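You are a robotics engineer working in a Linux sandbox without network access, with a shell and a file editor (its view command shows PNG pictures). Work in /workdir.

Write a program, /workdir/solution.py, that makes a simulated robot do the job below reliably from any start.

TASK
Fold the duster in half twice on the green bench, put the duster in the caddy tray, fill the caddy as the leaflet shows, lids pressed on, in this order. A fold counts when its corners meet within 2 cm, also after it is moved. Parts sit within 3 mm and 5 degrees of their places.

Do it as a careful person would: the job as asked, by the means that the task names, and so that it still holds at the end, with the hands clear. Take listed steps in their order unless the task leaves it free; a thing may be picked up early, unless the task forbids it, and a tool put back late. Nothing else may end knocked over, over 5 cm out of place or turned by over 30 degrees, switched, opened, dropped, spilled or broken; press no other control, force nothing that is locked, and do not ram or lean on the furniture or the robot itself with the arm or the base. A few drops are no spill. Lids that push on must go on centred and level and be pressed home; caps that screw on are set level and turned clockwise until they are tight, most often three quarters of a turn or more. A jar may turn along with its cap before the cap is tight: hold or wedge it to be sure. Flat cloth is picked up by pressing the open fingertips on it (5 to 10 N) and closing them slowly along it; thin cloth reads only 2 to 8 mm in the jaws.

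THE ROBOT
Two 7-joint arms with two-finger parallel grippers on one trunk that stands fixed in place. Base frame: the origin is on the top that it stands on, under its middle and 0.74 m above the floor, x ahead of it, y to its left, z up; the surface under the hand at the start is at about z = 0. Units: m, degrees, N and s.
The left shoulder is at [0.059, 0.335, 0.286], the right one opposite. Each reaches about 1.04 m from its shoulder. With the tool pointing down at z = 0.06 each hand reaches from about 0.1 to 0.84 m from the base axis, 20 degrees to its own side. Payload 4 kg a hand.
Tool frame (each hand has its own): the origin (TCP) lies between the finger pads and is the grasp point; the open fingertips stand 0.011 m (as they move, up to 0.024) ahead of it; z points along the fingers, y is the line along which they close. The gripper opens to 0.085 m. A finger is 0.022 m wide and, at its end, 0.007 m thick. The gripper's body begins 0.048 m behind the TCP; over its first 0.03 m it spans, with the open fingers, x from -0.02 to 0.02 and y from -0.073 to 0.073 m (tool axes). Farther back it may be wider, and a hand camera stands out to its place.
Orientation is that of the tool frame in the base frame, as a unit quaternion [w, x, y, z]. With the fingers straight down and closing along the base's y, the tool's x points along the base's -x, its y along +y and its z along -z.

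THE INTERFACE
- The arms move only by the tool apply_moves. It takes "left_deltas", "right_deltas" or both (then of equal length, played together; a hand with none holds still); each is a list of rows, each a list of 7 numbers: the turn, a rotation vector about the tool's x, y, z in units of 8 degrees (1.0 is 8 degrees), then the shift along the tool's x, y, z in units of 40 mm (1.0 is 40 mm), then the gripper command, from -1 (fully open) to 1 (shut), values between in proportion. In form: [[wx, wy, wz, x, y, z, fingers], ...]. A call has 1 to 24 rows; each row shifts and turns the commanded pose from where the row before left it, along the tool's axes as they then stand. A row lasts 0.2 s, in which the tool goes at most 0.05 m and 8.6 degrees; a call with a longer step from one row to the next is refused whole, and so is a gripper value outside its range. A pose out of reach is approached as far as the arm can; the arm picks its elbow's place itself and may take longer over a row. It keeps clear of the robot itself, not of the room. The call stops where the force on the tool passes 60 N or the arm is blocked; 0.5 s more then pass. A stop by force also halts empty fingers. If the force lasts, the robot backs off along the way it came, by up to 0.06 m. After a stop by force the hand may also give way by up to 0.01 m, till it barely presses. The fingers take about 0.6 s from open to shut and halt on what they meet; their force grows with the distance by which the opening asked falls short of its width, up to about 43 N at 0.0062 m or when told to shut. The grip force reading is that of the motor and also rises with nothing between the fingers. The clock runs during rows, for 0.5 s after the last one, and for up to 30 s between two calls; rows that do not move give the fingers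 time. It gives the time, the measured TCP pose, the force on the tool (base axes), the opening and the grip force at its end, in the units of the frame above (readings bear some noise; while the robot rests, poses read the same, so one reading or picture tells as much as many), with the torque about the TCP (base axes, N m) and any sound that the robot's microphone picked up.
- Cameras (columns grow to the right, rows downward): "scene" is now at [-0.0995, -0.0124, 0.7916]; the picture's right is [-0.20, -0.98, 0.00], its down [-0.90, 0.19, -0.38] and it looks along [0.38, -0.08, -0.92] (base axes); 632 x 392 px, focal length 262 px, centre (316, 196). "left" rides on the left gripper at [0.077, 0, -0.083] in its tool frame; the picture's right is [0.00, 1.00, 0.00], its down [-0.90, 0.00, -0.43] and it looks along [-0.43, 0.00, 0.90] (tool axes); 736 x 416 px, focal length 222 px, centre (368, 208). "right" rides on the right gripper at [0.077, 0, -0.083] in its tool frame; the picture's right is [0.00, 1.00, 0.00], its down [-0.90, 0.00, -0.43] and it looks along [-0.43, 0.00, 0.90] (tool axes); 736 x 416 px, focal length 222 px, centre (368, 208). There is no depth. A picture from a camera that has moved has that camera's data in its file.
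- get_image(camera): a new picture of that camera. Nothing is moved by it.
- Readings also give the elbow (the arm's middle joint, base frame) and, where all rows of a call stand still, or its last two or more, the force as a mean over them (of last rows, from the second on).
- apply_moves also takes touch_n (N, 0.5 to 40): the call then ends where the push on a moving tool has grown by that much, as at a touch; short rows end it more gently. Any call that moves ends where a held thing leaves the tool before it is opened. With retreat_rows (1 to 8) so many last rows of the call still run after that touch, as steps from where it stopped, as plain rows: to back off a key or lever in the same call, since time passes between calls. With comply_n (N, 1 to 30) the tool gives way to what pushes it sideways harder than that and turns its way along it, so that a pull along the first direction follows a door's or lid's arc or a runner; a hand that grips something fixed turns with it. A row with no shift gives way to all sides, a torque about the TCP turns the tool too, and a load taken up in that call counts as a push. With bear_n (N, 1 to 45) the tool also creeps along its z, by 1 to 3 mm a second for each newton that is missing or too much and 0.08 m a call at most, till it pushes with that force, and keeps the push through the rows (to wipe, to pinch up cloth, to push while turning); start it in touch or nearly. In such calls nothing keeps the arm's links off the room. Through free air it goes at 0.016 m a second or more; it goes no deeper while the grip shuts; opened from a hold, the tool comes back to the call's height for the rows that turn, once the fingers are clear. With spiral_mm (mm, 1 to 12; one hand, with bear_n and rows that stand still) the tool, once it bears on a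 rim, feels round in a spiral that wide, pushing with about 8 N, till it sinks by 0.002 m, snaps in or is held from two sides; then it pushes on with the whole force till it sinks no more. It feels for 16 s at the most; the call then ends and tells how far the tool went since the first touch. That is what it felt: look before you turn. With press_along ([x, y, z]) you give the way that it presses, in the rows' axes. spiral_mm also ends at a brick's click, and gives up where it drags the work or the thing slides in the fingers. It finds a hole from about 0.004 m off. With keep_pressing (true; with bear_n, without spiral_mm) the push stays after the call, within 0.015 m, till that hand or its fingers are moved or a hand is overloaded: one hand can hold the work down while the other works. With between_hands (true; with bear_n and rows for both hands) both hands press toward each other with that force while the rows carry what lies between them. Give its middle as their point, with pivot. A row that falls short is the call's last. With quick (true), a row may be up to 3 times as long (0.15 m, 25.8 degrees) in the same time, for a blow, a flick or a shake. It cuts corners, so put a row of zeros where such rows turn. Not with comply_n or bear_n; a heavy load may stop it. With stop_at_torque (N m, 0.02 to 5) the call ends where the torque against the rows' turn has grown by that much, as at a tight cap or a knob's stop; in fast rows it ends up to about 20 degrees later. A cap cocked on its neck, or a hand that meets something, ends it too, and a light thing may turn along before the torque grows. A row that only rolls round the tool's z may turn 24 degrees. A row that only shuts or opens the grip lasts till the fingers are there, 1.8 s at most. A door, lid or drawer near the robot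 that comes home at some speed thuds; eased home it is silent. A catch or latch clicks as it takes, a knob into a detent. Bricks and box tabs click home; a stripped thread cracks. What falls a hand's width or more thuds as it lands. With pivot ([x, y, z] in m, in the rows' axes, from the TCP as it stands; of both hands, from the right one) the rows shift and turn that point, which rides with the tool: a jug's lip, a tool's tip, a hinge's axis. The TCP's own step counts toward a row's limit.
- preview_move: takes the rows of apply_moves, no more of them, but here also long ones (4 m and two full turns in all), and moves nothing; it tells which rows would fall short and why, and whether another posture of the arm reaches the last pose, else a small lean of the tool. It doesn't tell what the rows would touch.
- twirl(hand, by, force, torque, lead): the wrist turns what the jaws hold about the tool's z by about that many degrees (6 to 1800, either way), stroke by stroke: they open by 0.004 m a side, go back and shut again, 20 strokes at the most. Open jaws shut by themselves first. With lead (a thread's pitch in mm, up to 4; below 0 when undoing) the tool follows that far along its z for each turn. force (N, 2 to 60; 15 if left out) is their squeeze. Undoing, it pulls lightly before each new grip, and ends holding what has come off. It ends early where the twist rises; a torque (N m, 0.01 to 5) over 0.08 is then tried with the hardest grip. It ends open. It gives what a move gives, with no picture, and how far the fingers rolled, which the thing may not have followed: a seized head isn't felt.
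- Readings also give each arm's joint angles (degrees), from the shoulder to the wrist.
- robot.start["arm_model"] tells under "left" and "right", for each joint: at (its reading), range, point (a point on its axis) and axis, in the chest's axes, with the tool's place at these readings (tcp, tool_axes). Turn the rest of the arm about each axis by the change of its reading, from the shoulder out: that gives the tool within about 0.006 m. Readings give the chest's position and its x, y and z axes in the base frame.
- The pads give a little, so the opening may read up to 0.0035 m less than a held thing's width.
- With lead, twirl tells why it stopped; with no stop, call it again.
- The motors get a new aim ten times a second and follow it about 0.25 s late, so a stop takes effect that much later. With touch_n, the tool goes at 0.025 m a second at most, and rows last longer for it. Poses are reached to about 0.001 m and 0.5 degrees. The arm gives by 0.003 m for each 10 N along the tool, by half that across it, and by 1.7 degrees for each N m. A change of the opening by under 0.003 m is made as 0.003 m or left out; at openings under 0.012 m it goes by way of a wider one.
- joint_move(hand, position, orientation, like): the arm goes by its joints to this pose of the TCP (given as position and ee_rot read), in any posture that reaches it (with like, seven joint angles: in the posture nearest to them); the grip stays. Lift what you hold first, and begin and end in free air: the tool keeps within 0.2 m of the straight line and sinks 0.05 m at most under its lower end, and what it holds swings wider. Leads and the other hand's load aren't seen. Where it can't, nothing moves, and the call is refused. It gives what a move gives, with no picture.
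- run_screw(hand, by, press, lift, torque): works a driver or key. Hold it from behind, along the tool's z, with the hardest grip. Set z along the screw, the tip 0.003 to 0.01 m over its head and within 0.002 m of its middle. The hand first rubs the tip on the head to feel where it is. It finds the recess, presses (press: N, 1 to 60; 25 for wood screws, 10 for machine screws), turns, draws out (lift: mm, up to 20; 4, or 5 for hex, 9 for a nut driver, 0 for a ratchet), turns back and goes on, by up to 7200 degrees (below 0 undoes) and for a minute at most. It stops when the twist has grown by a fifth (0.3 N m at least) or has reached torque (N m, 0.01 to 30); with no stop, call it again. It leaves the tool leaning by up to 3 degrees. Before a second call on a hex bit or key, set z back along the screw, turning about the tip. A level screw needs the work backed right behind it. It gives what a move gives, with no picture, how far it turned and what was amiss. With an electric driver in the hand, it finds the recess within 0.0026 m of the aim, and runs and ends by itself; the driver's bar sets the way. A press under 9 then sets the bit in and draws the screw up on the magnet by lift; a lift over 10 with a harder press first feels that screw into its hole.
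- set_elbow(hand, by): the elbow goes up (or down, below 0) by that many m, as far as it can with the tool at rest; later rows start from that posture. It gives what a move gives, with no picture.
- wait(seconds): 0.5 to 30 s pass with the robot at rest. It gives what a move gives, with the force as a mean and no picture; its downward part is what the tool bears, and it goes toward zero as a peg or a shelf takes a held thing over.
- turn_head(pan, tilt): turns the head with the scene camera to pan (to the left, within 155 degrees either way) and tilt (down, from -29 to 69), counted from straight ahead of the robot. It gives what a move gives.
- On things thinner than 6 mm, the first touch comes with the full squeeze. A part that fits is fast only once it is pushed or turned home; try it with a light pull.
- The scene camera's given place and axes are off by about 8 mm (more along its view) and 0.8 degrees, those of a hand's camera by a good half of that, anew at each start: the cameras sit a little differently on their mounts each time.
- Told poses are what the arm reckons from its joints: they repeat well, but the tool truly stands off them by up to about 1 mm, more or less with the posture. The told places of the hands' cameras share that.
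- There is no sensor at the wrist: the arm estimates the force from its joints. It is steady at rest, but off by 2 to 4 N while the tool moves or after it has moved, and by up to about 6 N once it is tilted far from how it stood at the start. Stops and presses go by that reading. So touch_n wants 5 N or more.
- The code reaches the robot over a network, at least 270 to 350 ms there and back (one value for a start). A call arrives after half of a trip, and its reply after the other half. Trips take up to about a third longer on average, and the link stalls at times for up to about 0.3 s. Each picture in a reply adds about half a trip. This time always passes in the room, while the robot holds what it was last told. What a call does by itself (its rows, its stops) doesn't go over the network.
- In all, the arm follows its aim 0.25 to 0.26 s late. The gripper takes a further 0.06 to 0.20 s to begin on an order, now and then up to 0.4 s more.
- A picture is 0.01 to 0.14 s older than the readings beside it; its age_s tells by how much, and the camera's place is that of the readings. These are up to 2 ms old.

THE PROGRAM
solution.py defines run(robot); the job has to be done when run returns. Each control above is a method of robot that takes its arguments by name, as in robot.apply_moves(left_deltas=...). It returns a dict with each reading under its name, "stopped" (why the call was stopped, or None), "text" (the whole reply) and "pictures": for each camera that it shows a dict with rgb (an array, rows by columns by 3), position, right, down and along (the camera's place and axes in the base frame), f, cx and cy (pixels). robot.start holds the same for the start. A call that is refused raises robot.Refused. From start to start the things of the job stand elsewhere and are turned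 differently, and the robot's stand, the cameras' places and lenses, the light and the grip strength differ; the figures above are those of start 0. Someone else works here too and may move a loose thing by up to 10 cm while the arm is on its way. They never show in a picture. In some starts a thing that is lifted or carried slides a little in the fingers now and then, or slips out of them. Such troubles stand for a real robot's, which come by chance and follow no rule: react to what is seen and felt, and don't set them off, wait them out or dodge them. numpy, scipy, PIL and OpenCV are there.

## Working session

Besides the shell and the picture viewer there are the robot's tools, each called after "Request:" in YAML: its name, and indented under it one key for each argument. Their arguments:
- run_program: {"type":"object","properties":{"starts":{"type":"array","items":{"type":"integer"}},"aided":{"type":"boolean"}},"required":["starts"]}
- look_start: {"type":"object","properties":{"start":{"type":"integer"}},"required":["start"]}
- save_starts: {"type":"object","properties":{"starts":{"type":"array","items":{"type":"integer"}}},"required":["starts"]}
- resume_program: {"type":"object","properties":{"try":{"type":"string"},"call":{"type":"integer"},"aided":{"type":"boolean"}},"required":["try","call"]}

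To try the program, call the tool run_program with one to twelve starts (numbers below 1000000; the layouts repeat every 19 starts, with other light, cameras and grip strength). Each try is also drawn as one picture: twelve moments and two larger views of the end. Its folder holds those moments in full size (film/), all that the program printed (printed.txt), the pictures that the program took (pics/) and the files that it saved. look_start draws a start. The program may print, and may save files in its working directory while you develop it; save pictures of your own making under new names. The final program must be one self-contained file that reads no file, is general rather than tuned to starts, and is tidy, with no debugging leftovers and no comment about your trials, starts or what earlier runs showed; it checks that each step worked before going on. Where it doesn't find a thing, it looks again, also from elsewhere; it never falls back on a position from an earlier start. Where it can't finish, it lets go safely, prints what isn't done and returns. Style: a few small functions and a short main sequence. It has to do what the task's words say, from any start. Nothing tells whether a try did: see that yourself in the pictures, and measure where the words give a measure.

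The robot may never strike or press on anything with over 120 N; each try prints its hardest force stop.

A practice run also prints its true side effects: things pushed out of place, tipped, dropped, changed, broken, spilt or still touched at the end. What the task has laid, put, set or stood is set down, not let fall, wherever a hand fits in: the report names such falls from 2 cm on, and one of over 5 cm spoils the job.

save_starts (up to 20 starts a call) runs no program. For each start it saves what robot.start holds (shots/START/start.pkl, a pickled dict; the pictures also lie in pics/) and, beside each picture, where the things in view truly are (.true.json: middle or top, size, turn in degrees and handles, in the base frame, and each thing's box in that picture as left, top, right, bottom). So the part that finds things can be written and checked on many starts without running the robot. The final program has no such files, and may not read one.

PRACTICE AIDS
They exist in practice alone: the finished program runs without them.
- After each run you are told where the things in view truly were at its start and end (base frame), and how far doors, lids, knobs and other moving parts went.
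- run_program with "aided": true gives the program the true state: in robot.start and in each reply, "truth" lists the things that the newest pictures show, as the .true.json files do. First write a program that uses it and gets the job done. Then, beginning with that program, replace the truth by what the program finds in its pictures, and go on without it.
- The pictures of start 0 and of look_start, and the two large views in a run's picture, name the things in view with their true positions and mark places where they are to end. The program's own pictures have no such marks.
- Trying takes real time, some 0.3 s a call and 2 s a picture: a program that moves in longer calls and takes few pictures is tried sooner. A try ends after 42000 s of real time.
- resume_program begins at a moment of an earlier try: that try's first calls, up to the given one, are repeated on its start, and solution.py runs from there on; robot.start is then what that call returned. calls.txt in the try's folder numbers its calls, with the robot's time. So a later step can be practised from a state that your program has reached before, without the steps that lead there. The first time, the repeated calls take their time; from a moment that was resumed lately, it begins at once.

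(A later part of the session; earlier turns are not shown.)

```bash
cd /workdir && cat src/70_fill.py src/90_main.py src/60_plan.py
```

```text
# ---------------------------------------------------------------- filling the caddy

# Places to look from: x and y from the caddy's middle, height, yaw and lean.
SURVEY = {"right": [(0, -0.08, 0.17, 0, -10), (-0.11, -0.25, 0.2, 0, -12), (-0.05, -0.34, 0.18, -90, -15),
                    (-0.10, 0.02, 0.17, -90, -15), (-0.08, -0.10, 0.18, -180, 0)],
          "left": [(-0.07, 0.15, 0.17, 180, -15), (-0.05, 0.08, 0.17, 270, -15)]}
CLOSE = (10, 7, 5, 3, 3, 2, 2)


def view(rig, hand, place):
    rig.travel(hand, pose(rig.room.board[:3, 3] + place[:3], downward(*place[3:])))
    return look(rig, hand)


def survey(rig, parts, pictures=None):
    """Find these parts anew."""
    rig.jaws({HAND: FULL_OPEN})
    pictures = pictures or [view(rig, HAND, place) for place in SURVEY[HAND]]
    track_caddy(rig, pictures, 0.005, (12, 9, 6, 4, 3, 2, 2))
    find_parts(rig, parts, pictures)
    for part in parts:
        if part.frame is not None and not part.seated(rig.room.caddy) and (rest := settled(rig, part, part.frame)) is not None:
            part.frame = rest
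    log('  survey', rig.robot.n, [p.name for p in parts if p.frame is None])


def look_at(rig, part, spreads):
    """Fit a part's pose again to a close picture."""
    frame, quality = refine(part, part.frame, [look(rig, HAND)], spreads, CLOSE)
    note(rig, 'look', part, frame, quality, part.frame)
    if quality < 0.2:
        raise Trouble(f"the {part.name} is not where it should be")
    part.frame = frame


def take(rig, move):
    """From just above the part, look closely, close in and grip it."""
    part = move.part
    flat = settled(rig, part, part.frame) is not None
    look_at(rig, part, (0.004, 0.004, 1e-5, 1e-5, 1e-5, 0.1) if flat else (0.002, 0.002, 0.0005, 0.02, 0.02, 0.03))
    pick = part.frame @ move.grip
    rig.glide({HAND: [move.backed(pick, 0.8)]}, 0.08)
    if rig.glide({HAND: [pick]}, 0.025, touch_n=7) and norm(rig.tool(HAND)[:3, 3] - pick[:3, 3]) > 0.003:
        raise Trouble(f"the fingers met something beside the {part.name}")
    rig.jaws({HAND: move.width - 0.008}, 6)
    log('  gripped', round(rig.width(HAND) - move.width, 4), rig.state['right_gripper_force'])
    if abs(rig.width(HAND) - move.width + 0.001) > 0.004:
        raise Trouble(f"the {part.name} is not in the fingers")
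    grip = inv(part.frame) @ rig.tool(HAND)
    move.grip = shifted(grip, -grip[:3, 1] * (grip[:3, 1] @ grip[:3, 3]))


def check_grip(rig, move):
    """See how the part sits in the fingers, for it may have slid, and where the caddy is."""
    part, picture = move.part, look(rig, HAND)
    held = inv(move.grip)

    def moved(values):
        return about(part.middle(held), nudge(values)) @ held

    values, borne = fit_edges([(part.shape, picture)], lambda v: [rig.tool(HAND) @ moved(v)],
                              (0.003, 0.0003, 0.003, 0.003, 0.08, 0.003), CLOSE)
    log('  inhand', rig.robot.n, (values[:3] * 1000).round(1), np.degrees(values[4]).round(1), borne.round())
    note(rig, 'held', part, rig.tool(HAND) @ moved(values), 0, rig.tool(HAND) @ held)
    move.grip, part.frame = inv(moved(values)), rig.tool(HAND) @ moved(values)
    if move.homeward:
        before = rig.room.caddy
        if not track_caddy(rig, [picture]):
            raise Trouble("the caddy is not where it was")
        move.goal = rig.room.caddy @ inv(before) @ move.goal


def put(rig, move):
    """Lower the part onto its goal, feeling for the pocket if it lands on the rim, and let go."""
    place = move.goal @ move.grip
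    rig.settle(HAND, shifted(place, 0.016 * Z), 0.0003)
    touched = rig.glide({HAND: [shifted(place, -0.005 * Z)]}, 0.012, touch_n=6)
    log('  touched', touched, ((rig.tool(HAND) - place)[:3, 3] * 1000).round(1), rig.force(HAND))
    if move.homeward and rig.tool(HAND)[2, 3] - place[2, 3] > 0.005:
        rig.play({HAND: [[0] * 6 + [rig.command(HAND)]] * 4}, bear_n=10, spiral_mm=4, press_along=(-rig.tool(HAND)[2, :3]).tolist())
        log('  SPIRAL', ((rig.tool(HAND) - place)[:3, 3] * 1000).round(1), rig.force(HAND))
    rig.jaws({HAND: move.opening}, 4)
    rig.glide({HAND: [move.backed(rig.tool(HAND))]}, 0.08)
    move.part.frame = move.goal


def press_lid(rig, part):
    """Push a lid with the shut fingertips on its middle, harder and harder until it snaps on."""
    top = pose(apply(part.frame, Z * part.height) + Z * fingertip(0), downward(bearing(-rig.tool(HAND)[:3, 0])))
    rig.jaws({HAND: 0})
    rig.travel(HAND, shifted(top, 0.02 * Z), top, ignore=rig.parts)
    rig.glide({HAND: [shifted(top, -0.004 * Z)]}, 0.012, touch_n=6)
    for force in (20, 30, 38, 45):
        rig.play({HAND: [[0] * 6 + [1]] * 8}, bear_n=force)
        log('  lid press', force, ((rig.tool(HAND) - top)[:3, 3] * 1000).round(1), rig.force(HAND))
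        if "snap" in rig.heard:
            break
    rig.glide({HAND: [shifted(top, 0.03 * Z)]}, 0.05)
    if "snap" not in rig.heard:
        raise Trouble(f"the {part.name} has not snapped on")


def move_part(rig, part):
    """Make one move with a part: into its place, or into a better pose for that."""
    move, way = plan_move(rig, part)
    log(part.name, 'call', rig.robot.n, 't', rig.robot.t, 'home', move.homeward, 'tilt', round(angle_between(part.frame[:3, 2], Z)), 'pitch', [round(angle_between((f @ move.grip)[:3, 2], -Z)) for f in (part.frame, move.goal)], 'swings', len(way[1]))
    rig.jaws({HAND: move.opening})
    rig.go(HAND, way)
    take(rig, move)
    try:
        rig.glide({HAND: carry_path(rig, move, rig.tool(HAND))}, 0.12)
        check_grip(rig, move)
    except Trouble:
        if rig.width(HAND) > move.width - 0.005:
            rig.glide({HAND: [shifted(rig.tool(HAND), -0.15 * Z)]}, 0.025, touch_n=6)
        raise
    put(rig, move)
    look_at(rig, part, (0.002, 0.002, 0.002, 0.05, 0.05, 0.05))
    if not move.homeward:
        part.frame = settled(rig, part, part.frame)
    elif part.seated(rig.room.caddy):
        part.frame = move.goal
    else:
        raise Trouble(f"the {part.name} does not sit in its place")


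def let_go(rig, hand):
    """Open the fingers a little and lift the hand clear."""
    with suppress(Trouble):
        rig.jaws({hand: min(rig.width(hand) + 0.016, FULL_OPEN)}, 3)
    with suppress(Trouble):
        rig.glide({hand: [raised(rig.tool(hand), min(rig.tool(hand)[2, 3] + 0.07, 0.16))]}, 0.08)


def fit_part(rig, part):
    """Get a part into its place, and a lid pressed on."""
    rig.heard.clear()
    for _ in range(12):
        try:
            if part.frame is None:
                survey(rig, rig.parts[rig.parts.index(part):])
            elif not part.seated(rig.room.caddy):
                move_part(rig, part)
            else:
                return press_lid(rig, part) if part.name.endswith("lid") else None
        except Trouble as trouble:
            log('TROUBLE', trouble)
            print(f"{part.name}: {trouble}; trying again")
            part.frame = None
            let_go(rig, HAND)
    raise Trouble(f"the {part.name} is not in its place")


# ---------------------------------------------------------------- the job

def spot_caddy(rig):
    """Roughly where the caddy is, by the head's camera."""
    for pan in (None, -20, 20, -55, 55):
        if pan:
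            rig.state = rig.robot.turn_head(pan=pan, tilt=66)
        with suppress(Trouble):
            return search_station([look(rig, "scene")], (0.42, -0.1, 0), 0.3, 0.012)
    raise Trouble("the caddy is not in view")


def take_bearings(rig, hand, doubt):
    """Look at the caddy from several sides, to learn where it is and how the hand's camera sits. Gives the pictures."""
    for lower in (0, 0.015, -0.02):
        pictures, tools = zip(*[(view(rig, hand, np.subtract(place, (0, 0, lower, 0, 0))), rig.tool(hand)) for place in SURVEY[hand]])
        with suppress(Trouble):
            if doubt > 0.01:
                rig.room.caddy = search_station(pictures, rig.room.caddy[:3, 3], 0.04, 0.004)
            calibrate(rig, hand, pictures, tools, doubt)
            return pictures
    raise Trouble(f"the caddy is not clearly seen by the {hand} hand")


def look_round(rig):
    """Find the caddy, the leaflet and the parts. Gives where the duster is."""
    caddy = spot_caddy(rig)
    rig.room, rig.parts = Room(caddy, caddy), leaflet_parts()
    duster = spot_duster(rig)
    clear_of_shelf = (caddy[0, 3] + 0.02, 1, 1)
    rig.glide({h: [pose(np.minimum(level(rig.tool(h)[:3, 3], 0.24), clear_of_shelf), downward())] for h in HANDS})
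    rig.travel("left", pose(beside(rig, 0.4, 0.5) + 0.2 * Z, downward(0, -15)))
    pictures = take_bearings(rig, "right", 0.02)
    find_leaflet(rig.room, pictures)
    survey(rig, rig.parts, pictures)
    stand_back(rig, -0.3)
    take_bearings(rig, "left", 0.0005)
    rig.travel("left", pose(level(duster, 0.25) - 0.06 * Y, downward(200, -15)))
    return duster


def fill_caddy(rig):
    """Put every part in its place, in the leaflet's order."""
    stand_aside(rig)
    survey(rig, rig.parts)
    for part in rig.parts:
        fit_part(rig, part)
    let_go(rig, HAND)
    xnote(rig)


def run(robot):
    robot = Spy(robot)  #dev
    rig, left_to_do = Rig(robot), "fold the duster and put it in the tray, fill the caddy"
    try:
        do_duster(rig, look_round(rig))
        left_to_do = "fill the caddy"
        fill_caddy(rig)
        print("The duster lies folded in the tray and the caddy is filled.")
    except Trouble as trouble:
        log('END', trouble)
        put_down(rig)
        print(f"Not done: {left_to_do} ({trouble}).")
    except Exception: import traceback; log('CRASH', traceback.format_exc())  #dev
# ---------------------------------------------------------------- planning how to move a part

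HAND = "right"
REACHES_IN = (0.011, 0), (0.007, 0), (0.004, 0), (0.002, 0.005)    # how far the pads go past a hold, and aside of it


@dataclass
class Move:
    """How a part is to be held, as the tool's pose in its frame, and where it is to go."""
    part: Part
    grip: np.ndarray
    width: float
    goal: np.ndarray = None
    homeward: bool = False

    @property
    def opening(self):
        return min(self.width + 0.016, FULL_OPEN)

    def backed(self, tool, share=1.0):
        """The pose from which the hand closes in on this one, just clear of the part."""
        return shifted(tool, -share * (0.03 + self.part.height / 2) * unit(tool[..., :3, 2] - Z))


def fitness(rig, move, tools):
    """Cost of gripping or letting go at these tool poses; infinite where the arm has no room or reach."""
    cost = (angle_between(tools[:, :3, 2], -Z) / 35) ** 2 + 6 * np.abs(tools[:, 2, 1])
    cost[tools[:, 2, 2] > -0.4] = np.inf
    for back, jaws in ((0, move.width), (0, move.opening), (0.4, move.opening), (1, move.opening)):
        live = np.nonzero(np.isfinite(cost))[0]
        joints = rig.arms[HAND].elbow_up(move.backed(tools[live], back))
        centres, radii = arm_balls(joints, move.backed(tools[live], back), hand_balls(jaws))
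        span, room = norm(joints[:, 2] - joints[:, 0]), rig.gaps(centres, radii, [move.part])
        aside = rig.gaps(centres + 0.012 * Z, radii, [move.part])
        fine = (span > 0.256) & (span < 0.7) & (room > 0.0008) & (rig.own_gaps(centres, radii) > 0.012)
        cost[live] += np.where(fine, np.exp(-np.abs(aside) / 0.005) + np.exp(-np.abs(room) / 0.001) + 0.3 * np.exp((0.256 - span) / 0.015), np.inf)
    return cost


def picks_of(rig, part):
    """Ways to take a part where it lies: cost, move and the grip's turn about the part's axis, the cheapest first."""
    picks = []
    for rank, (height, width, spins) in enumerate(part.holds):
        for pitch, (depth, aside) in itertools.product((0, 15, 22, *range(30, 140, 15)), REACHES_IN):
            for lean in {pitch, -pitch}:
                axes = downward(0, lean)
                grip = pose(Z * height - axes @ (np.sign(lean) * aside, 0, fingertip(width) - depth), axes)
                grips = np.array([spun(spin) @ grip for spin in spins])
                if (part.frame @ grips)[:, 2, 2].min() < -0.4:
                    costs = 2 * rank + 0.008 / depth + fitness(rig, Move(part, grip, width), part.frame @ grips)
                    picks += [(costs[i], Move(part, grips[i], width), spins[i]) for i in np.argsort(costs)[:4] if costs[i] < np.inf]
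    return sorted(picks, key=lambda pick: pick[0])


def free_spots(rig, part):
    """Level places, clear of other things and handy for the arm, nearest to the part first."""
    spots = apply(rig.room.board, [(x, y, 0) for x in np.arange(-0.2, 0.2, 0.02) for y in np.arange(-0.5, 0.5, 0.02)])
    spots[:, 2] = ground(rig, spots)
    around = spots[:, None] + [(part.size / 2 + 0.012) * heading(a) for a in range(0, 360, 30)]
    reach = norm((spots - rig.arms[HAND].points[1])[:, :2])
    fine = (ground(rig, around) == spots[:, 2:]).all(axis=1) & (spots[:, 2] < 0.02) & (reach > 0.29) & (reach < 0.62)
    fine &= rig.room.distance(spots + 0.12 * Z) > 0.075
    for other in rig.parts:
        if other is not part and other.frame is not None:
            fine &= norm((spots - other.middle(other.frame))[:, :2]) > (part.size + other.size) / 2 + 0.015
    spots, chosen = spots[fine], []
    for spot in spots[np.argsort(norm(spots - part.frame[:3, 3]))]:
        if len(chosen) < 7 and all(norm(spot - other) > 0.09 for other in chosen):
            chosen.append(spot)
    return chosen


def goals_of(rig, part, spin, tilt, spot):
    """Poses for a part gripped with this turn: at home, or else resting on a spot, tipped about the line of the jaws."""
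    if spot is None:
        return np.array([rig.room.caddy @ part.home @ spun(yaw) for yaw in range(0, 360, 30 if part.round else 180)])
    turns = Rotation.from_euler("ZYZ", [(yaw, t, -spin) for yaw in range(0, 360, 30) for t in {tilt, -tilt}], degrees=True)
    return rested(rig, part, np.tile(spot, (len(turns), 1)), turns)


def moves_to(rig, part, picks, tilt, spot):
    """Moves to such goals that have room at both ends, the cheapest first."""
    moves = []
    for cost, move, spin in picks:
        if len(moves) > (200 if tilt else 60) or angle_between(move.grip[:3, 2], -Z) > 66 + tilt:
            continue
        goals, pick = goals_of(rig, part, spin, tilt, spot), part.frame @ move.grip
        turning = turned_by(inv(pick) @ goals @ move.grip) + turned_by(inv(rig.tool(HAND)) @ pick) / 2
        costs = cost + turning / 120 + fitness(rig, move, goals @ move.grip)
        moves += [(costs[i], replace(move, goal=goals[i], homeward=spot is None))
                  for i in np.argsort(costs)[:12 if tilt else 2] if costs[i] < np.inf]
    return [move for _, move in sorted(moves, key=lambda m: m[0])]


def carry_path(rig, move, pick):
    """Tool poses from the pick to just over the goal: round the shoulder, and as low as the hand and its load allow."""
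    start, end = shifted(pick, 0.015 * Z), shifted(move.goal @ move.grip, (0.025 if move.homeward else 0.015) * Z)
    shoulder = level(rig.arms[HAND].points[1])
    radii = [level(frame[:3, 3]) - shoulder for frame in (start, end)]
    midway = pose(shoulder + unit(sum(radii)) * norm(radii).mean() + Z * (start[2, 3] + end[2, 3]) / 2,
                  Slerp((0, 1), Rotation.from_matrix([start[:3, :3], end[:3, :3]]))(0.5).as_matrix())
    load = apply(inv(move.grip), move.part.shape.hull[::3])
    balls = np.vstack([hand_balls(move.width), np.c_[load, np.zeros(len(load))]])
    for top in np.arange(0.03, 0.25, 0.015):
        path = [raised(frame, top) for frame in (start, midway, end)]
        rows = spaced([np.array(path)], 0.05, 25, ease=False)[0]
        if rig.gaps(apply(rows, balls[:, :3]), balls[:, 3], [move.part]).min() > 0.011:
            break
    return [*path, end]


def playable(rig, move):
    """The tool's poses from closing in to backing off, if the arm can play them all; else None."""
    pick, place = move.part.frame @ move.grip, move.goal @ move.grip
    path = [move.backed(pick), pick, *carry_path(rig, move, pick), place, move.backed(place)]
    rig.opening[HAND] = move.opening
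    return path if len(rig.traces(HAND, rough_rows(path)[0], [move.part])[0]) else None


def options(rig, part, stops, budget):
    """First moves, with their paths, of the routes that take a part home with so many stops to stand it up or turn it."""
    if part.round and abs(part.frame[2, 2]) < 0.999:
        part.frame = part.frame @ spun(bearing(part.frame[2, :2]))
    frame, picks = part.frame, picks_of(rig, part)
    tilts = [70 if part.height < 0.02 else part.lying] * (stops > 1) + [0]
    for tilt, spot in itertools.product(tilts, free_spots(rig, part)) if stops else [(0, None)] * bool(frame[2, 2] > 0.9999):
        dead_ends = []
        fresh = (move for move in moves_to(rig, part, picks, tilt, spot) if not any(alike(part, move.goal, goal) for goal in dead_ends))
        for move, _ in zip(itertools.islice(fresh, 12 if stops else 30), budget):
            if path := playable(rig, move):
                part.frame = move.goal
                leads_home = not stops or next(options(rig, part, stops - 1, budget), None)
                part.frame = frame
                if leads_home:
                    yield move, path
                else:
                    dead_ends.append(move.goal)


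def alike(part, a, b):
    return angle_between(a[:3, 2], b[:3, 2]) < 40 and (part.round or abs(a[:3, 0] @ b[:3, 0]) > 0.75)


def plan_move(rig, part):
    """The first move on the shortest route home, and the way to its start."""
    for stops in range(4):
        for move, path in itertools.islice(options(rig, part, stops, iter(range(150))), 6):
            rig.opening[HAND] = move.opening
            if way := rig.way(HAND, path, [part]):
                return move, way
    raise Trouble(f"no way to take the {part.name}")
```

```bash
cd /workdir && cat src/80_cloth_see.py; cat dev/dry.sh dev/exp16.py dev/notes.py dev/build.sh
```

```text
# ---------------------------------------------------------------- seeing the duster

SIDE = 0.292
CELL = 0.001


@dataclass
class Corner:
    """A corner of the duster's outline, with the directions of the two sides that leave it."""
    point: np.ndarray
    sides: np.ndarray
    hemmed: bool = False

    def sides_by(self, direction):
        """Its sides, first the hem that runs more nearly in this direction."""
        return self.sides[np.argsort(-self.sides @ direction)] if self.hemmed else self.sides


class TopView:
    """The duster seen from straight above. What is not at the given height shifts between pictures and drops out."""

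    def __init__(self, pictures, middle, reach=0.3, height=0.002):
        steps = np.arange(-reach, reach, CELL)
        self.origin = level(middle, height) - [reach, reach, 0]
        grid = level(middle, height) + np.stack(np.meshgrid(steps, steps, [0], indexing="ij"), -1)[:, :, 0]
        pixels = [p.project(grid) for p in pictures]
        seen = np.array([grown(p.free, -2)[p.cells(px)] for p, px in zip(pictures, pixels)])
        rgb = np.array([sample(cv2.GaussianBlur(p.rgb, (0, 0), 0.5), px) for p, px in zip(pictures, pixels)])
        warmth = np.where(seen, (np.maximum(rgb[..., 0], 1.22 * rgb[..., 1]) + 0.04) / (rgb[..., 2] + 0.04), 9).min(axis=0)
        beside = ndimage.minimum_filter(cv2.blur(warmth, (5, 5)), 13)
        warm = (warmth > np.minimum(1.15 + 0.72 * beside, 2.45)) & grown(grown(warmth > 2.45, -2), 7) & seen.any(axis=0)
        red = rgb @ np.float32([1.67, -2.4, 1.15]) / (rgb[..., 0] + 0.15)    # nothing for any mix of yellow and green
        found = blobs(grown(grown(warm, -1), 1), 600)
        if not found:
            raise Trouble("the duster is not in view")
        self.mask = ndimage.binary_fill_holes(grown(grown(found[0], 4), -4))
        self.whole = np.pad(seen.any(axis=0)[3:-3, 3:-3], 3)[grown(self.mask, 3)].all()
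        self.seen = seen.any(axis=0)
        self.flat_hem = np.where(seen, red, 1).min(axis=0)
        self.any_hem = np.where(seen, red, 0).max(axis=0)
        self.light = np.where(seen, rgb[..., 1] / np.median(rgb[:, self.mask, 1], axis=1)[:, None, None], 9).min(axis=0)
        self.middle = self.points(np.argwhere(self.mask)).mean(axis=0)
        self.area = self.mask.sum() * (CELL / SIDE) ** 2    # as a share of the flat duster's
        self.heaped, self.open = self.area < 0.35, self.area > 0.6
        ring = max(cv2.findContours(self.mask.astype(np.uint8), cv2.RETR_EXTERNAL, cv2.CHAIN_APPROX_NONE)[0], key=len)
        ring = ndimage.gaussian_filter1d(self.points(ring[:, 0, ::-1]), 1.5, axis=0, mode="wrap")
        run = np.r_[0, np.cumsum(norm(np.diff(ring, axis=0)))]
        self.outline = np.transpose([np.interp(np.arange(0, run[-1], CELL), run, column) for column in ring.T])

    def points(self, cells):
        return self.origin + np.c_[cells * CELL, np.zeros(len(cells))]

    def at(self, image, points):
        return sample(image, (points - self.origin)[..., 1::-1] / CELL)

    def corner(self, i, near, far):
        """Where the outline's stretches from near to far cells before and after its point i meet."""
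        ends = self.outline[(i + np.array([[near, far], [-near, -far]])) % len(self.outline)]
        sides = unit(ends[:, 1] - ends[:, 0])
        along = np.linalg.lstsq(sides.T * [1, -1], ends[1, 0] - ends[0, 0], rcond=None)[0]
        return Corner(ends[0, 0] + along[0] * sides[0], sides)

    def corner_towards(self, direction):
        return self.corner(np.argmax(self.outline @ direction), 14, 45)

    @cached_property
    def corners(self):
        """The outline's right-angled corners. A hemmed one is a true corner of the cloth that lies flat on the bench."""
        steps = unit(self.outline - np.roll(self.outline, 12, axis=0))
        bend = np.cross(steps, np.roll(steps, -12, axis=0))[:, 2]
        corners = []
        for i in np.flatnonzero((bend > 0.75) & (bend == ndimage.maximum_filter1d(bend, 25, mode="wrap"))):
            corner = self.corner(i, 5, 19)
            along, depth = np.meshgrid(np.arange(0.005, 0.02, 0.002), np.arange(0.001, 0.006, 0.001))
            hem = [self.at(self.flat_hem, corner.point + along[..., None] * a + depth[..., None] * b).max(axis=0).mean()
                   for a, b in (corner.sides, corner.sides[::-1])]
            hemmed = self.hemmed_at(corner.point) if self.open else min(hem) > max(0.22, 0.65 * max(hem))
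            if abs(angle_between(*corner.sides) - 95) < 18 and norm(corner.point - self.outline[i]) < 0.006:
                corners.append(replace(corner, hemmed=hemmed))
        return corners

    @cached_property
    def quad(self):
        """Where four straight sides fitted to the outline meet: near right, near left, far left and far right."""
        centre, _, angle = cv2.minAreaRect(np.float32(self.outline[:, :2] / CELL))
        local = ((self.outline - level(centre) * CELL) @ turn(Z, (angle + 45) % 90 - 45))[:, :2]
        local /= local.max(axis=0)
        lines = []
        for k, sign in ((1, -1), (0, -1), (1, 1), (0, 1)):
            side = self.outline[(sign * local[:, k] > np.abs(local[:, 1 - k])) & (np.abs(local[:, 1 - k]) < 0.85)]
            dx, dy, x, y = cv2.fitLine(np.float32(side[:, :2] / CELL), cv2.DIST_HUBER, 0, 0.01, 0.01).ravel()
            lines.append(np.cross((x, y, 1), (dx, dy, 0)))
        meetings = np.cross(lines, np.roll(lines, -1, axis=0))
        return meetings / meetings[:, 2:] * [CELL, CELL, 0]

    @property
    def size(self):
        """The lengths of the near, left, far and right side."""
        return norm(np.roll(self.quad, -1, axis=0) - self.quad)

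    @property
    def blunt(self):
        """How much each corner falls short of the straight sides."""
        return norm(self.outline[:, None, :2] - self.quad[:, :2]).min(axis=0)

    @property
    def waviness(self):
        """How far the outline strays from the straight sides, away from the corners."""
        ends = np.roll(self.quad, -1, axis=0)
        off = np.abs(np.cross(unit(ends - self.quad), self.outline[:, None] - ends)[..., 2]).min(axis=1)
        return off[norm(self.outline[:, None] - self.quad).min(axis=1) > 0.03].max(initial=0)

    def hem_depth(self):
        """How far inside the outline a hem lies at most."""
        depth = ndimage.distance_transform_edt(self.mask)[self.any_hem > 0.25]
        return np.sort(np.r_[np.zeros(20), depth])[-20] * CELL

    @cached_property
    def rim(self):
        """For each millimetre of the outline its outward normal, and whether it shows a hem."""
        normals = np.cross(unit(np.roll(self.outline, -4, axis=0) - np.roll(self.outline, 4, axis=0)), Z)
        hem = np.max([self.at(self.any_hem, self.outline - inset * normals) for inset in np.arange(-0.002, 0.008, 0.001)], axis=0)
        return normals, hem > 0.2

    def hemmed_at(self, point):
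        return np.roll(self.rim[1], 19 - np.argmin(norm(self.outline - point)))[:39].mean() > 0.88

    def folds(self):
        """The normals of those parts of the outline that show no hem."""
        return self.rim[0][~self.rim[1]]

    def tuck(self):
        """The fold in the outline that is nearest to a corner, as a point and the way inward; None if it is hemmed all round."""
        normals, hemmed = self.rim
        bare = self.outline[~ndimage.maximum_filter1d(hemmed, 7, mode="wrap")]
        if len(bare) == 0:
            return None
        near = ~hemmed & (norm(self.outline - bare[norm(bare[:, None] - self.quad).min(axis=1).argmin()]) < 0.025)
        return self.outline[near].mean(axis=0), -unit(normals[near].sum(axis=0))

    def slack(self, corner):
        """By how much the distances from a corner to the other true corners miss those of a flat duster."""
        spans = np.array([norm(other.point - corner.point) for other in self.corners if other.hemmed])
        return np.abs(spans[:, None] - SIDE * np.sqrt([0, 1, 2])).min(axis=1).sum() * corner.hemmed

    def flaws(self):
        """2 if a corner is missing, 1 if the duster is only creased or tucked under, 0 if it lies quite flat."""
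        return 2 if sum(corner.hemmed for corner in self.corners) < 4 else int(self.area < 0.95 or self.tuck() is not None)

    def hem_ends(self):
        """Where straight stretches of hem begin along the outline, as if the cloth had corners there."""
        normals, hemmed = self.rim
        for sign in (1, -1):
            ahead = (np.arange(len(hemmed))[:, None] + sign * np.arange(40)) % len(hemmed)
            outward = unit(normals[ahead].sum(axis=1))
            straight = (hemmed[ahead] & (angle_between(normals[ahead], outward[:, None]) < 35)).mean(axis=1) > 0.85
            for i in np.flatnonzero(straight & ~np.roll(straight, sign)):
                for j in ahead[i, [16, 36]]:
                    yield Corner(self.outline[j], np.array([sign * np.cross(Z, outward[j]), -outward[j]]))

    def one_hem(self, a, b):
        """Whether the outline runs as one hem, fairly straight, between these two of its points."""
        i, j = sorted(np.argmin(norm(self.outline - point)) for point in (a, b))
        between = min(self.rim[1][i:j], np.r_[self.rim[1][j:], self.rim[1][:i]], key=len)
        return between.mean() > 0.8 and norm(a - b) > 0.85 * CELL * len(between)

    def plain(self, corner, along, inward):
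        """Whether the cloth shows no other edge or fold where a pinch beside a corner would take it."""
        depths = np.arange(0.014, 0.07, 0.002)[:, None]
        patch = corner.point + depths * inward + np.arange(0.014, 0.03, 0.002)[:, None, None] * along
        beyond = corner.point + depths * inward - (0.005 + 0.25 * depths) * along
        shading = self.at(self.light, patch).mean(axis=0)
        return (self.at(self.mask, patch).min() > 0.5 and self.at(self.any_hem, patch).max() < 0.25
                and np.abs(shading[3:] - shading[:-3]).max() < 0.07 and not (corner.hemmed and self.at(self.mask, beyond).any()))

    def flat_from(self, edge, sides):
        """Whether a whole edge lies flat, and the sides that leave it in these directions do so to beyond their middles."""
        along, inward, steps = unit(edge[1] - edge[0]), unit(sides.sum(axis=0)), np.linspace(0, 1, 60)[:, None]

        def border(image, inset):
            a, b = edge + inset * (inward + [along, -along])
            return self.at(image, np.concatenate([a + 0.165 * steps * sides[0], b + 0.165 * steps * sides[1], a + steps * (b - a)]))

        hem = np.max([border(self.any_hem, inset) for inset in np.arange(-0.003, 0.009, 0.001)], axis=0)
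        shading = self.at(self.light, edge[0] + steps * (edge[1] - edge[0]) + np.arange(0.012, 0.11, 0.002)[:, None, None] * inward)
        return (abs(norm(edge[1] - edge[0]) - SIDE) < 0.012 and np.abs(angle_between(sides, along) - 90).max() < 7
                and border(self.mask, 0.008).min() > 0.5 > border(self.mask, -0.008).max() and np.mean(hem > 0.2) > 0.92
                and np.median(np.abs(shading[3:] - shading[:-3]).max(axis=0)) < 0.14)

    @cached_property
    def middle_line(self):
        """The ends of the line for the first fold, if one half of the duster lies flat; else None."""
        for edge, other in (self.quad[[[2, 3], [1, 0]]], self.quad[[[1, 0], [2, 3]]]):
            if self.flat_from(edge, unit(other - edge)):
                return edge + SIDE / 2 * unit(other - edge)
        return None

    @cached_property
    def layers(self):
        """2 or 4 if the duster lies neatly folded once or twice; else None."""
        for layers, sizes, short in ((2, (1, 1, 2, 2), 0.021), (4, (1, 1, 1, 1), 0.016)):
            if (self.waviness < 0.012 and self.hem_depth() < short
                    and np.abs(np.sort(self.size) - np.multiply(sizes, SIDE / 2) - 0.003).max() < 0.014):
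                return layers
        return None
#!/bin/bash
cd /workdir; (python3 dev/t_dry.py ${1:-0 1 3 4 5 2} > /tmp/a.txt 2>&1 & python3 dev/t_dry.py ${2:-6 7 8 9 10 11} > /tmp/b.txt 2>&1; wait; cat /tmp/a.txt /tmp/b.txt | grep -vE "HERE|frame [0-9]|TRY" | cut -c1-700)
EX={'n':0}
_overview=overview
def overview(*a,**k):
    EX['n']+=1
    if EX['n']>15: raise SystemExit
    return _overview(*a,**k)
def fill_caddy(rig): pass
_run=run
def run(robot):
    import resource
    with suppress(SystemExit): _run(robot)
    log('RSS',resource.getrusage(resource.RUSAGE_SELF).ru_maxrss//1000)
STARTS={0: [0.4246, 0.1769, 0.2967], 1: [0.4418, 0.1262, 0.2593], 2: [0.4563, 0.056, 0.2677], 3: [0.4394, 0.1358, 0.2863], 4: [0.4511, 0.089, 0.2742], 5: [0.4522, 0.0832, 0.3067], 6: [0.3758, 0.0249, 0.2672], 7: [0.4154, 0.1979, 0.2984], 8: [0.3738, 0.0318, 0.3255], 9: [0.4453, 0.1134, 0.2506], 10: [0.5443, 0.2646, 0.2614], 11: [0.4461, 0.1124, 0.2299], 12: [0.5435, 0.009, 0.3041], 13: [0.4335, 0.1531, 0.2801], 14: [0.5361, 0.0898, 0.2304], 15: [0.3685, 0.0771, 0.3325], 16: [0.4225, 0.181, 0.3017], 17: [0.4461, 0.1124, 0.2301], 18: [0.5351, 0.0937, 0.2929]}
def which(rig): return min(STARTS,key=lambda s:norm(np.subtract(STARTS[s],rig.robot.start['left_position'])))
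def mm(a): return str(np.round(np.array(a)*1000).astype(int).tolist()).replace(', ',',')
def tc(rig):
    t=true_things(rig,'duster') if rig.robot.truth else None
    return (np.array(t[0]['own_corners']),t[0]) if t else (None,None)
def cnote(rig,tag,hands,cam='left'):
    if not rig.robot.truth: return
    rig.robot.get_image(camera=cam); C,t=tc(rig)
    if C is None: return
    log('   ',tag,rig.robot.n,[rig.width(h) for h in hands],mm(C-tips_of(rig,list(hands))[0]*[1,1,0]))
def vnote(rig,view):
    C,t=tc(rig); s=''; layers=view.layers
    if C is not None:
        D=norm(C[:,None]-C); s=f"open {t['lies_open']} "
        if layers==2: s+='GAP '+mm([np.sort(D[i])[1] for i in (1,3)])+' z'+mm(C[:,2])
        elif layers==4 or D.max()<.08: s+='GAP '+mm(D.max())+' '+mm(C-C[2]*[1,1,0])
        elif t['lies_open']>.8: s+='off '+mm([norm((C-q)[:,:2]).min() for q in view.quad])+' z'+mm(C[:,2])+' '+''.join('h' if c.hemmed else '-' for c in view.corners)
        else: s+=' '.join(f"{np.argmin(norm(C-c.point))}{'h' if c.hemmed else '-'}{norm(C-c.point).min()*1000:.0f}" for c in view.corners)
    log('VIEW',rig.robot.n,'t',round(rig.robot.t),'L',layers,mm(view.middle[:2]-[0,rig.room.board[1,3]]),*([mm(view.size),'bl',mm(view.blunt),'w',mm(view.waviness),'hem',mm(view.hem_depth())] if view.waviness<.03 else []),s)
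def truth_of(rig,part,m):
    T=rig.robot.truth or []; T=T['things'] if isinstance(T,dict) else T
    T=[t for t in T if t['name'].split()[-1]==part.name.split()[-1] and t['name'].split()[0] in('small','polish','shine') and ('bottle' not in part.name or part.name in t['name'])]
    return min(T,key=lambda t:norm(m-t['centre'])) if T else None
def note(rig,tag,part,frame,q,ref):
    m=part.middle(frame); T=truth_of(rig,part,m)
    log(' ',tag,rig.robot.n,'q',round(q,2),'d',((m-part.middle(ref))*1000).round(1),'ang',round(angle_between(frame[:3,2],ref[:3,2]),1),*(['true-est',((T['centre']-m)*1000).round(1),'tilt',T['tilt']] if T else []))
def xnote(rig):
    if not rig.robot.truth: return log('DONE',round(rig.robot.t))
    rig.robot.get_image(camera='scene'); T=rig.robot.truth; c=np.array([t for t in T if t['name']=='care caddy'][0]['centre']); out=[]
    for p in rig.parts:
        g=level(c)+p.middle(p.home); t=truth_of(rig,p,g); out.append(f"{norm(g-t['centre'])*1000:.0f}/{t['tilt']}" if t else '?')
    C,t=tc(rig); log('DONE',round(rig.robot.t),*out,*(['gap',mm(norm(C[:,None]-C).max()),mm(np.subtract(t['centre'],c))] if t else []))
#!/bin/bash
cd /workdir; cat $(ls src/*.py | grep -v 99_) dev/devlib.py "$@" > solution.py; python3 -m py_compile solution.py
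python3 dev/dups.py; python3 -m pyflakes solution.py 2>/dev/null | grep -i undefined; true
```

```bash
cd /workdir && cat dev/t_dry.py | head -120; cat src/10_geom.py
```

```text
import os,sys,time; sys.path.insert(0,'/workdir/dev')
from off import *; from truth_tab import truth
import cv2
for s in map(int,sys.argv[1:]):
    ns=load_src('/workdir/dev/notes.py','/workdir/dev/why.py',*os.environ.get('EXTRA','').split()); globals().update({k:v for k,v in ns.items() if k[:2]!='__'})
    f=Fake(ns,s); f.truth=None; T=truth(s); c=level([t for t in T if t['name']=='care caddy'][0]['centre']); L=[t for t in T if t['name']=='caddy leaflet'][0]['centre'][1]-c[1]
    rig=Rig(f); f.rig=rig; rig.folded=False; rig.room=Room(pose(c),pose(c),(L-.225,L+.225)); cy=c[1]
    W=lambda h:max(rig.state[h+'_grip_width'],.004); rig.width=W
    def rect(x,y,a,b,ang=5): return np.array([x,cy+y,.002])+np.array([[a,b,0],[-a,b,0],[-a,-b,0],[a,-b,0]])/2@turn(Z,ang).T
    d=[t for t in T if t['name']=='duster'][0]['centre']; S={'poly':rect(d[0],d[1]-cy,.09,.16,20)}
    def look(rig,h):
        tool=rig.tool(h); cam=tool@pose(CAMERA,np.transpose([[0,1,0],unit([-.9,0,-.43]),unit([-.43,0,.9])]))
        p=Picture(np.zeros((416,736,3),np.float32)+np.float32([.5,.58,.5]),cam,222,np.array([367.5,207.5]),np.pad(np.ones((412,732),np.uint8),2)); Q=S['poly']; m=Q.mean(0)
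        for ins,col in ((0,(1.15,.92,.25)),(.002,(.85,.27,.2)),(.007,(1.15,.92,.25))):
            R=Q+unit(m-Q)*ins+(ins>.005)*S.get('closed',0*X)*.008; R=np.concatenate([np.linspace(a,b,30) for a,b in zip(R,np.roll(R,1,0))]); R=R[(R-cam[:3,3])@cam[:3,2]>.02]
            cv2.fillPoly(p.rgb,[(p.project(R)*8).astype(np.int32)],col,8,3)
        for piece in hand_hulls(W(h)): cv2.fillConvexPoly(p.free,cv2.convexHull(p.project(apply(tool,piece)).clip(-9000,9000).astype(np.int32)),0)
        return p
    ns['look']=look
    rig.glide({h:[pose(level(rig.tool(h)[:3,3],.24),downward())] for h in HANDS}); rig.travel('left',pose(c+[-.02,.5,.2],downward(0,-15)))
    stand_back(rig,-.3); [view(rig,'left',p) for p in SURVEY['left']]; m=np.array([.39,cy+.5,0]); rig.travel('left',pose(m+[0,-.06,.25],downward(200,-15)))
    out=[]; ns['log']=lambda *a:out.append(a[-1] if len(a)>1 else a[0][4:]) if a[0][:3]=='ACT' else print('WHY',out[-2:],*[np.round(x,3) if isinstance(x,(float,np.ndarray)) else x for x in a]) if os.environ.get('WHY') and ('dies at row' in a or 'swing' in a[0] or 'IK' in str(a)) else None
    def case(name,poly,closed=0*X,stuck=False,flat=True,reset=False):
        if os.environ.get('ONLY') and name not in os.environ['ONLY'].split(): return
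        if 'EX' in ns: ns['EX']['n']=0
        S.update(poly=poly,closed=closed); t=f.t; out.append('| '+name)
        try:
            V=overview(rig,poly.mean(0))
            if reset: V.__dict__['layers']=None
            if not flat: V.__dict__['middle_line']=None
            advance(rig,V,2*stuck)
        except Trouble as e: out.append('!'+str(e))
        out.append(f'{f.t-t:.0f}s')
    L2=rect(.383,min(.4,.243-cy)+.042,.288,.144,45); L4=rect((c[0]+.39)/2-.06,.315,.144,.144,88)
    case('hang',rect(d[0],d[1]-cy,.12,.16,20),stuck=True)
    case('near',rect(.5,.43,.24,.18,8)); case('far',rect(.43,.455,.288,.288),flat=False,closed=-X)
    case('f1far',rect(.535,.46,.288,.288)); case('f1',rect(.43,.445,.288,.288))
    case('r2',L2,heading(-45),reset=True); case('f2',L2,heading(-45))
    case('r4',L4,1.4*heading(-47),reset=True); case('h4',L4,1.4*heading(-47),reset=True,stuck=True); case('stow',L4,1.4*heading(-47))
    case('tray',rect(c[0],.079,.144,.144,0)+.02*Z,reset=True); case('kite',rect(.42,.42,.16,.16,45),1.4*X,reset=True)
    print(s,c[:2].round(2),*out)
import itertools
from contextlib import suppress
from copy import copy
from dataclasses import dataclass, replace
from functools import cached_property

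import cv2
import numpy as np
from numpy.linalg import inv
from scipy import ndimage, optimize
from scipy.spatial.transform import Rotation, Slerp

X, Y, Z = np.eye(3)
HANDS = ("left", "right")


class Trouble(Exception):
    """A step did not work out."""


class Slipped(Trouble):
    """What the fingers held has left them."""


class NoRoom(Trouble):
    """A step cannot be made in this way; nothing has been touched."""


# ---------------------------------------------------------------- geometry

def norm(v):
    return np.linalg.norm(v, axis=-1)


def unit(v):
    v = np.asarray(v, float)
    return v / np.maximum(norm(v), 1e-12)[..., None]


def turn(axis, degrees):
    return Rotation.from_rotvec(unit(axis) * np.radians(degrees)).as_matrix()


def pose(position, rotation=np.eye(3)):
    frame = np.eye(4)
    frame[:3, :3], frame[:3, 3] = rotation, position
    return frame


def shifted(frame, by):
    moved = frame.copy()
    moved[..., :3, 3] += by
    return moved


def raised(frame, height):
    return shifted(frame, Z * max(height - frame[2, 3], 0))


def spun(degrees, axis=Z):
    return pose((0, 0, 0), turn(axis, degrees))


def about(point, motion):
    return pose(point) @ motion @ pose(-point)


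def apply(frame, points):
    return np.asarray(points) @ np.swapaxes(frame[..., :3, :3], -1, -2) + (
        frame[..., None, :3, 3] if frame.ndim > 2 else frame[:3, 3])


def turned_by(frame):
    return np.degrees(np.arccos(np.clip((np.trace(frame[..., :3, :3], axis1=-2, axis2=-1) - 1) / 2, -1, 1)))


def angle_between(a, b):
    return np.degrees(np.arccos(np.clip(np.sum(unit(a) * unit(b), -1), -1, 1)))


def heading(degrees):
    return turn(Z, degrees) @ X


def bearing(v):
    return np.degrees(np.arctan2(v[1], v[0]))


def level(point, height=0.0):
    return np.array([point[0], point[1], height])


def downward(yaw=0.0, lean=0.0, roll=0.0):
    """Tool axes with the fingers down. The camera looks towards `yaw`; `lean` tips the fingers that way too."""
    return Rotation.from_euler("ZXY", [yaw, roll, -lean], degrees=True).as_matrix() * [-1, 1, -1]


def spaced(frames, speed, spin, ease=True):
    """Cut a path of poses per hand into rows of 0.2 s that all hands play together."""
    legs = [np.maximum(norm(np.diff(f[:, :3, 3], axis=0)) / speed, np.degrees(Rotation.from_matrix(
        np.swapaxes(f[:-1, :3, :3], 1, 2) @ f[1:, :3, :3]).magnitude()) / spin) for f in frames]
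    times = np.r_[0, np.cumsum(np.max(legs, axis=0) + 1e-5)]
    count = int(np.ceil(times[-1] / 0.2 * (4 / 3 if ease else 1)))
    middle = np.arange(count) + 0.5
    pace = np.minimum(1, np.minimum(middle, count - middle) * 4 / count) if ease else np.ones(count)
    when = np.minimum(np.r_[0, np.cumsum(pace)] / pace.sum() * times[-1], times[-1])
    paths = []
    for f in frames:
        path = np.tile(np.eye(4), (count + 1, 1, 1))
        path[:, :3, :3] = Slerp(times, Rotation.from_matrix(f[:, :3, :3]))(when).as_matrix()
        path[:, :3, 3] = np.transpose([np.interp(when, times, f[:, k, 3]) for k in range(3)])
        paths.append(path)
    return paths


def rough_rows(*paths):
    """Paths cut finely enough to plan with."""
    return spaced([np.array([p[0], *p]) for p in paths], 0.15, 50, ease=False)
```

```bash
cd /workdir && cat > /tmp/h.py <<'EOF'
import os,sys,time; sys.path.insert(0,'/workdir/dev')
from off import *; from truth_tab import truth
for s in (0,12,18,1):
    ns=load_src('/workdir/dev/notes.py'); globals().update({k:v for k,v in ns.items() if k[:2]!='__'})
    f=Fake(ns,s); f.truth=None; T=truth(s); c=level([t for t in T if t['name']=='care caddy'][0]['centre']); L=[t for t in T if t['name']=='caddy leaflet'][0]['centre'][1]-c[1]
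    rig=Rig(f); f.rig=rig; rig.room=Room(pose(c),pose(c),(L-.225,L+.225))
    print(s,c, [t for t in T if t['name']=='duster'][0]['centre'])
    for hold in [((0.27, 0.42, 0.39),270,0,0),((0.28, 0.42, 0.335),270,0,0),((.58,.39,.04),270,0,30),((.65,.38,.008),270,0,35),((.65,.38,.008),270,0,-35),((.65,.38,.008),180,-35,0),((.65,.38,.008),0,35,0)]:
        (x,y,z),yaw,lean,roll=hold
        st,sh=rig.stances([{'left':(beside(rig,x,y)+z*Z,yaw,lean,roll)}],False)
        T_=st[0]['left']; q=rig.arms['left'].postures(T_)
        print(hold,round(sh,3),T_[:3,2].round(2),len(q),(rig.arms['left'].slack(q)>0).sum() if len(q) else 0, (rig.clearance('left',q,HANDS)>0.002).sum() if len(q) else 0)
EOF
python3 /tmp/h.py
```

```text
0 [ 0.415 -0.107  0.   ] [0.365, 0.42, 0.017]
((0.27, 0.42, 0.39), 270, 0, 0) 0.0 [ 0.  0. -1.] 39 36 37
((0.28, 0.42, 0.335), 270, 0, 0) 0.0 [ 0.  0. -1.] 39 36 39
((0.58, 0.39, 0.04), 270, 0, 30) 0.0 [ 0.5  -0.   -0.87] 54 44 54
((0.65, 0.38, 0.008), 270, 0, 35) 0.0 [ 0.57 -0.   -0.82] 57 42 0
((0.65, 0.38, 0.008), 270, 0, -35) 0.0 [-0.22  0.   -0.98] 44 37 44
((0.65, 0.38, 0.008), 180, -35, 0) 0.0 [ 0.57 -0.   -0.82] 44 39 44
((0.65, 0.38, 0.008), 0, 35, 0) 0.0 [ 0.57  0.   -0.82] 56 36 56
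12 [ 0.415 -0.207  0.   ] [0.398, 0.289, 0.018]
((0.27, 0.42, 0.39), 270, 0, 0) 0.0 [ 0.  0. -1.] 49 35 47
((0.28, 0.42, 0.335), 270, 0, 0) 0.0 [ 0.  0. -1.] 48 36 47
((0.58, 0.39, 0.04), 270, 0, 30) 0.0 [ 0.5  -0.   -0.87] 57 40 57
((0.65, 0.38, 0.008), 270, 0, 35) 0.0 [ 0.57 -0.   -0.82] 58 41 0
((0.65, 0.38, 0.008), 270, 0, -35) 0.0 [-0.22 -0.03 -0.98] 44 37 44
((0.65, 0.38, 0.008), 180, -35, 0) 0.0 [ 0.57 -0.   -0.82] 53 37 53
((0.65, 0.38, 0.008), 0, 35, 0) 0.0 [ 0.57  0.   -0.82] 57 38 57
18 [ 0.415 -0.157  0.   ] [0.341, 0.354, 0.02]
((0.27, 0.42, 0.39), 270, 0, 0) 0.0 [ 0.  0. -1.] 39 34 38
((0.28, 0.42, 0.335), 270, 0, 0) 0.0 [ 0.  0. -1.] 50 35 49
((0.58, 0.39, 0.04), 270, 0, 30) 0.0 [ 0.5  -0.   -0.87] 57 40 57
((0.65, 0.38, 0.008), 270, 0, 35) 0.0 [ 0.57 -0.   -0.82] 58 40 0
((0.65, 0.38, 0.008), 270, 0, -35) 0.0 [-0.22  0.   -0.98] 44 37 44
((0.65, 0.38, 0.008), 180, -35, 0) 0.0 [ 0.57 -0.   -0.82] 54 38 54
((0.65, 0.38, 0.008), 0, 35, 0) 0.0 [ 0.57  0.   -0.82] 56 37 56
1 [ 0.365 -0.157  0.   ] [0.391, 0.361, 0.022]
((0.27, 0.42, 0.39), 270, 0, 0) 0.0 [ 0.  0. -1.] 39 34 38
((0.28, 0.42, 0.335), 270, 0, 0) 0.0 [ 0.  0. -1.] 50 36 49
((0.58, 0.39, 0.04), 270, 0, 30) 0.0 [ 0.5  -0.   -0.87] 57 40 57
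((0.65, 0.38, 0.008), 270, 0, 35) 0.0 [ 0.57 -0.   -0.82] 58 40 0
((0.65, 0.38, 0.008), 270, 0, -35) 0.001 [-0.04  0.   -1.  ] 44 38 44
((0.65, 0.38, 0.008), 180, -35, 0) 0.0 [ 0.57 -0.   -0.82] 54 38 54
((0.65, 0.38, 0.008), 0, 35, 0) 0.0 [ 0.57  0.   -0.82] 56 37 56
```

```bash
cd /workdir && cat > /tmp/e.py <<'EOF'
import sys; sys.path.insert(0,'/workdir/dev')
from ed import *
sub('85_cloth','''    trail = [(beside(rig, x, y) + z * Z, 270, 0, roll) for x, y, z, roll in
             ((0.27, 0.42, 0.39, 0), (0.28, 0.42, 0.335, 0), (0.58, 0.39, 0.04, 30), (0.65, 0.38, 0.008, 35))]
''','''    trail = [(beside(rig, x, 0.41) + z * Z, 270, 0, 0) for x, z in ((0.26, 0.39), (0.27, 0.335), (0.56, 0.04), (0.62, 0.012))]
''')
EOF
python3 /tmp/e.py; time ONLY="hang r4 h4 tray kite" bash dev/dry.sh "0 1 3 4" "6 7 12 18"
```

```text
0 [ 0.42 -0.11] | hang S-[40,40] 74s | r4 H224[40] 63s | h4 H224[40] 65s | tray H200[40] 40s | kite H268[40] 64s
   !! call 58 left clear -0.003 slack 7.7 reached True [-136.  -35. -155.  134.  -30.   26.  -35.] [0.271 0.21  0.024]
   !! call 85 left clear -0.003 slack 6.3 reached True [ 54.  37.  33. 136. -40.  29. -29.] [0.271 0.211 0.024]
1 [ 0.36 -0.16] | hang S-[40,40] 73s | r4 H221[40] 63s | h4 H222[40] 68s | tray H200[40] 43s | kite H268[40] 62s
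   !! call 50 left clear -0.003 slack 8.2 reached True [   3.   40.  -37.  134.   46.   31. -120.] [0.271 0.211 0.024]
   !! call 77 left clear -0.003 slack 6.3 reached True [ 54.  37.  33. 136. -40.  29. -29.] [0.271 0.211 0.024]
3 [ 0.36 -0.16] | hang H245[40] 58s | r4 H221[40] 58s | h4 H222[40] 66s | tray H200[40] 43s | kite H268[40] 62s
4 [ 0.42 -0.16] | hang S-[40,40] 72s | r4 H221[40] 64s | h4 H224[40] 57s | tray H200[40] 56s | kite H268[40] 61s
6 [ 0.42 -0.21] | hang S-[40,40] 86s | r4 H221[40] 64s | h4 H221[40] 58s | tray H200[40] 56s | kite H268[40] 61s
7 [ 0.42 -0.11] | hang S-[40,40] 73s | r4 H221[40] 64s | h4 H221[40] 59s | tray H200[40] 55s | kite H268[40] 64s
12 [ 0.42 -0.21] | hang S+[40,40] 86s | r4 H224[40] 63s | h4 H224[40] 57s | tray H200[40] 57s | kite H268[40] 61s
18 [ 0.42 -0.16] | hang H244[40] 57s | r4 H221[40] 58s | h4 H222[40] 58s | tray H200[40] 56s | kite H268[40] 61s
real	0m18.395s
user	0m34.349s
sys	0m0.723s
```

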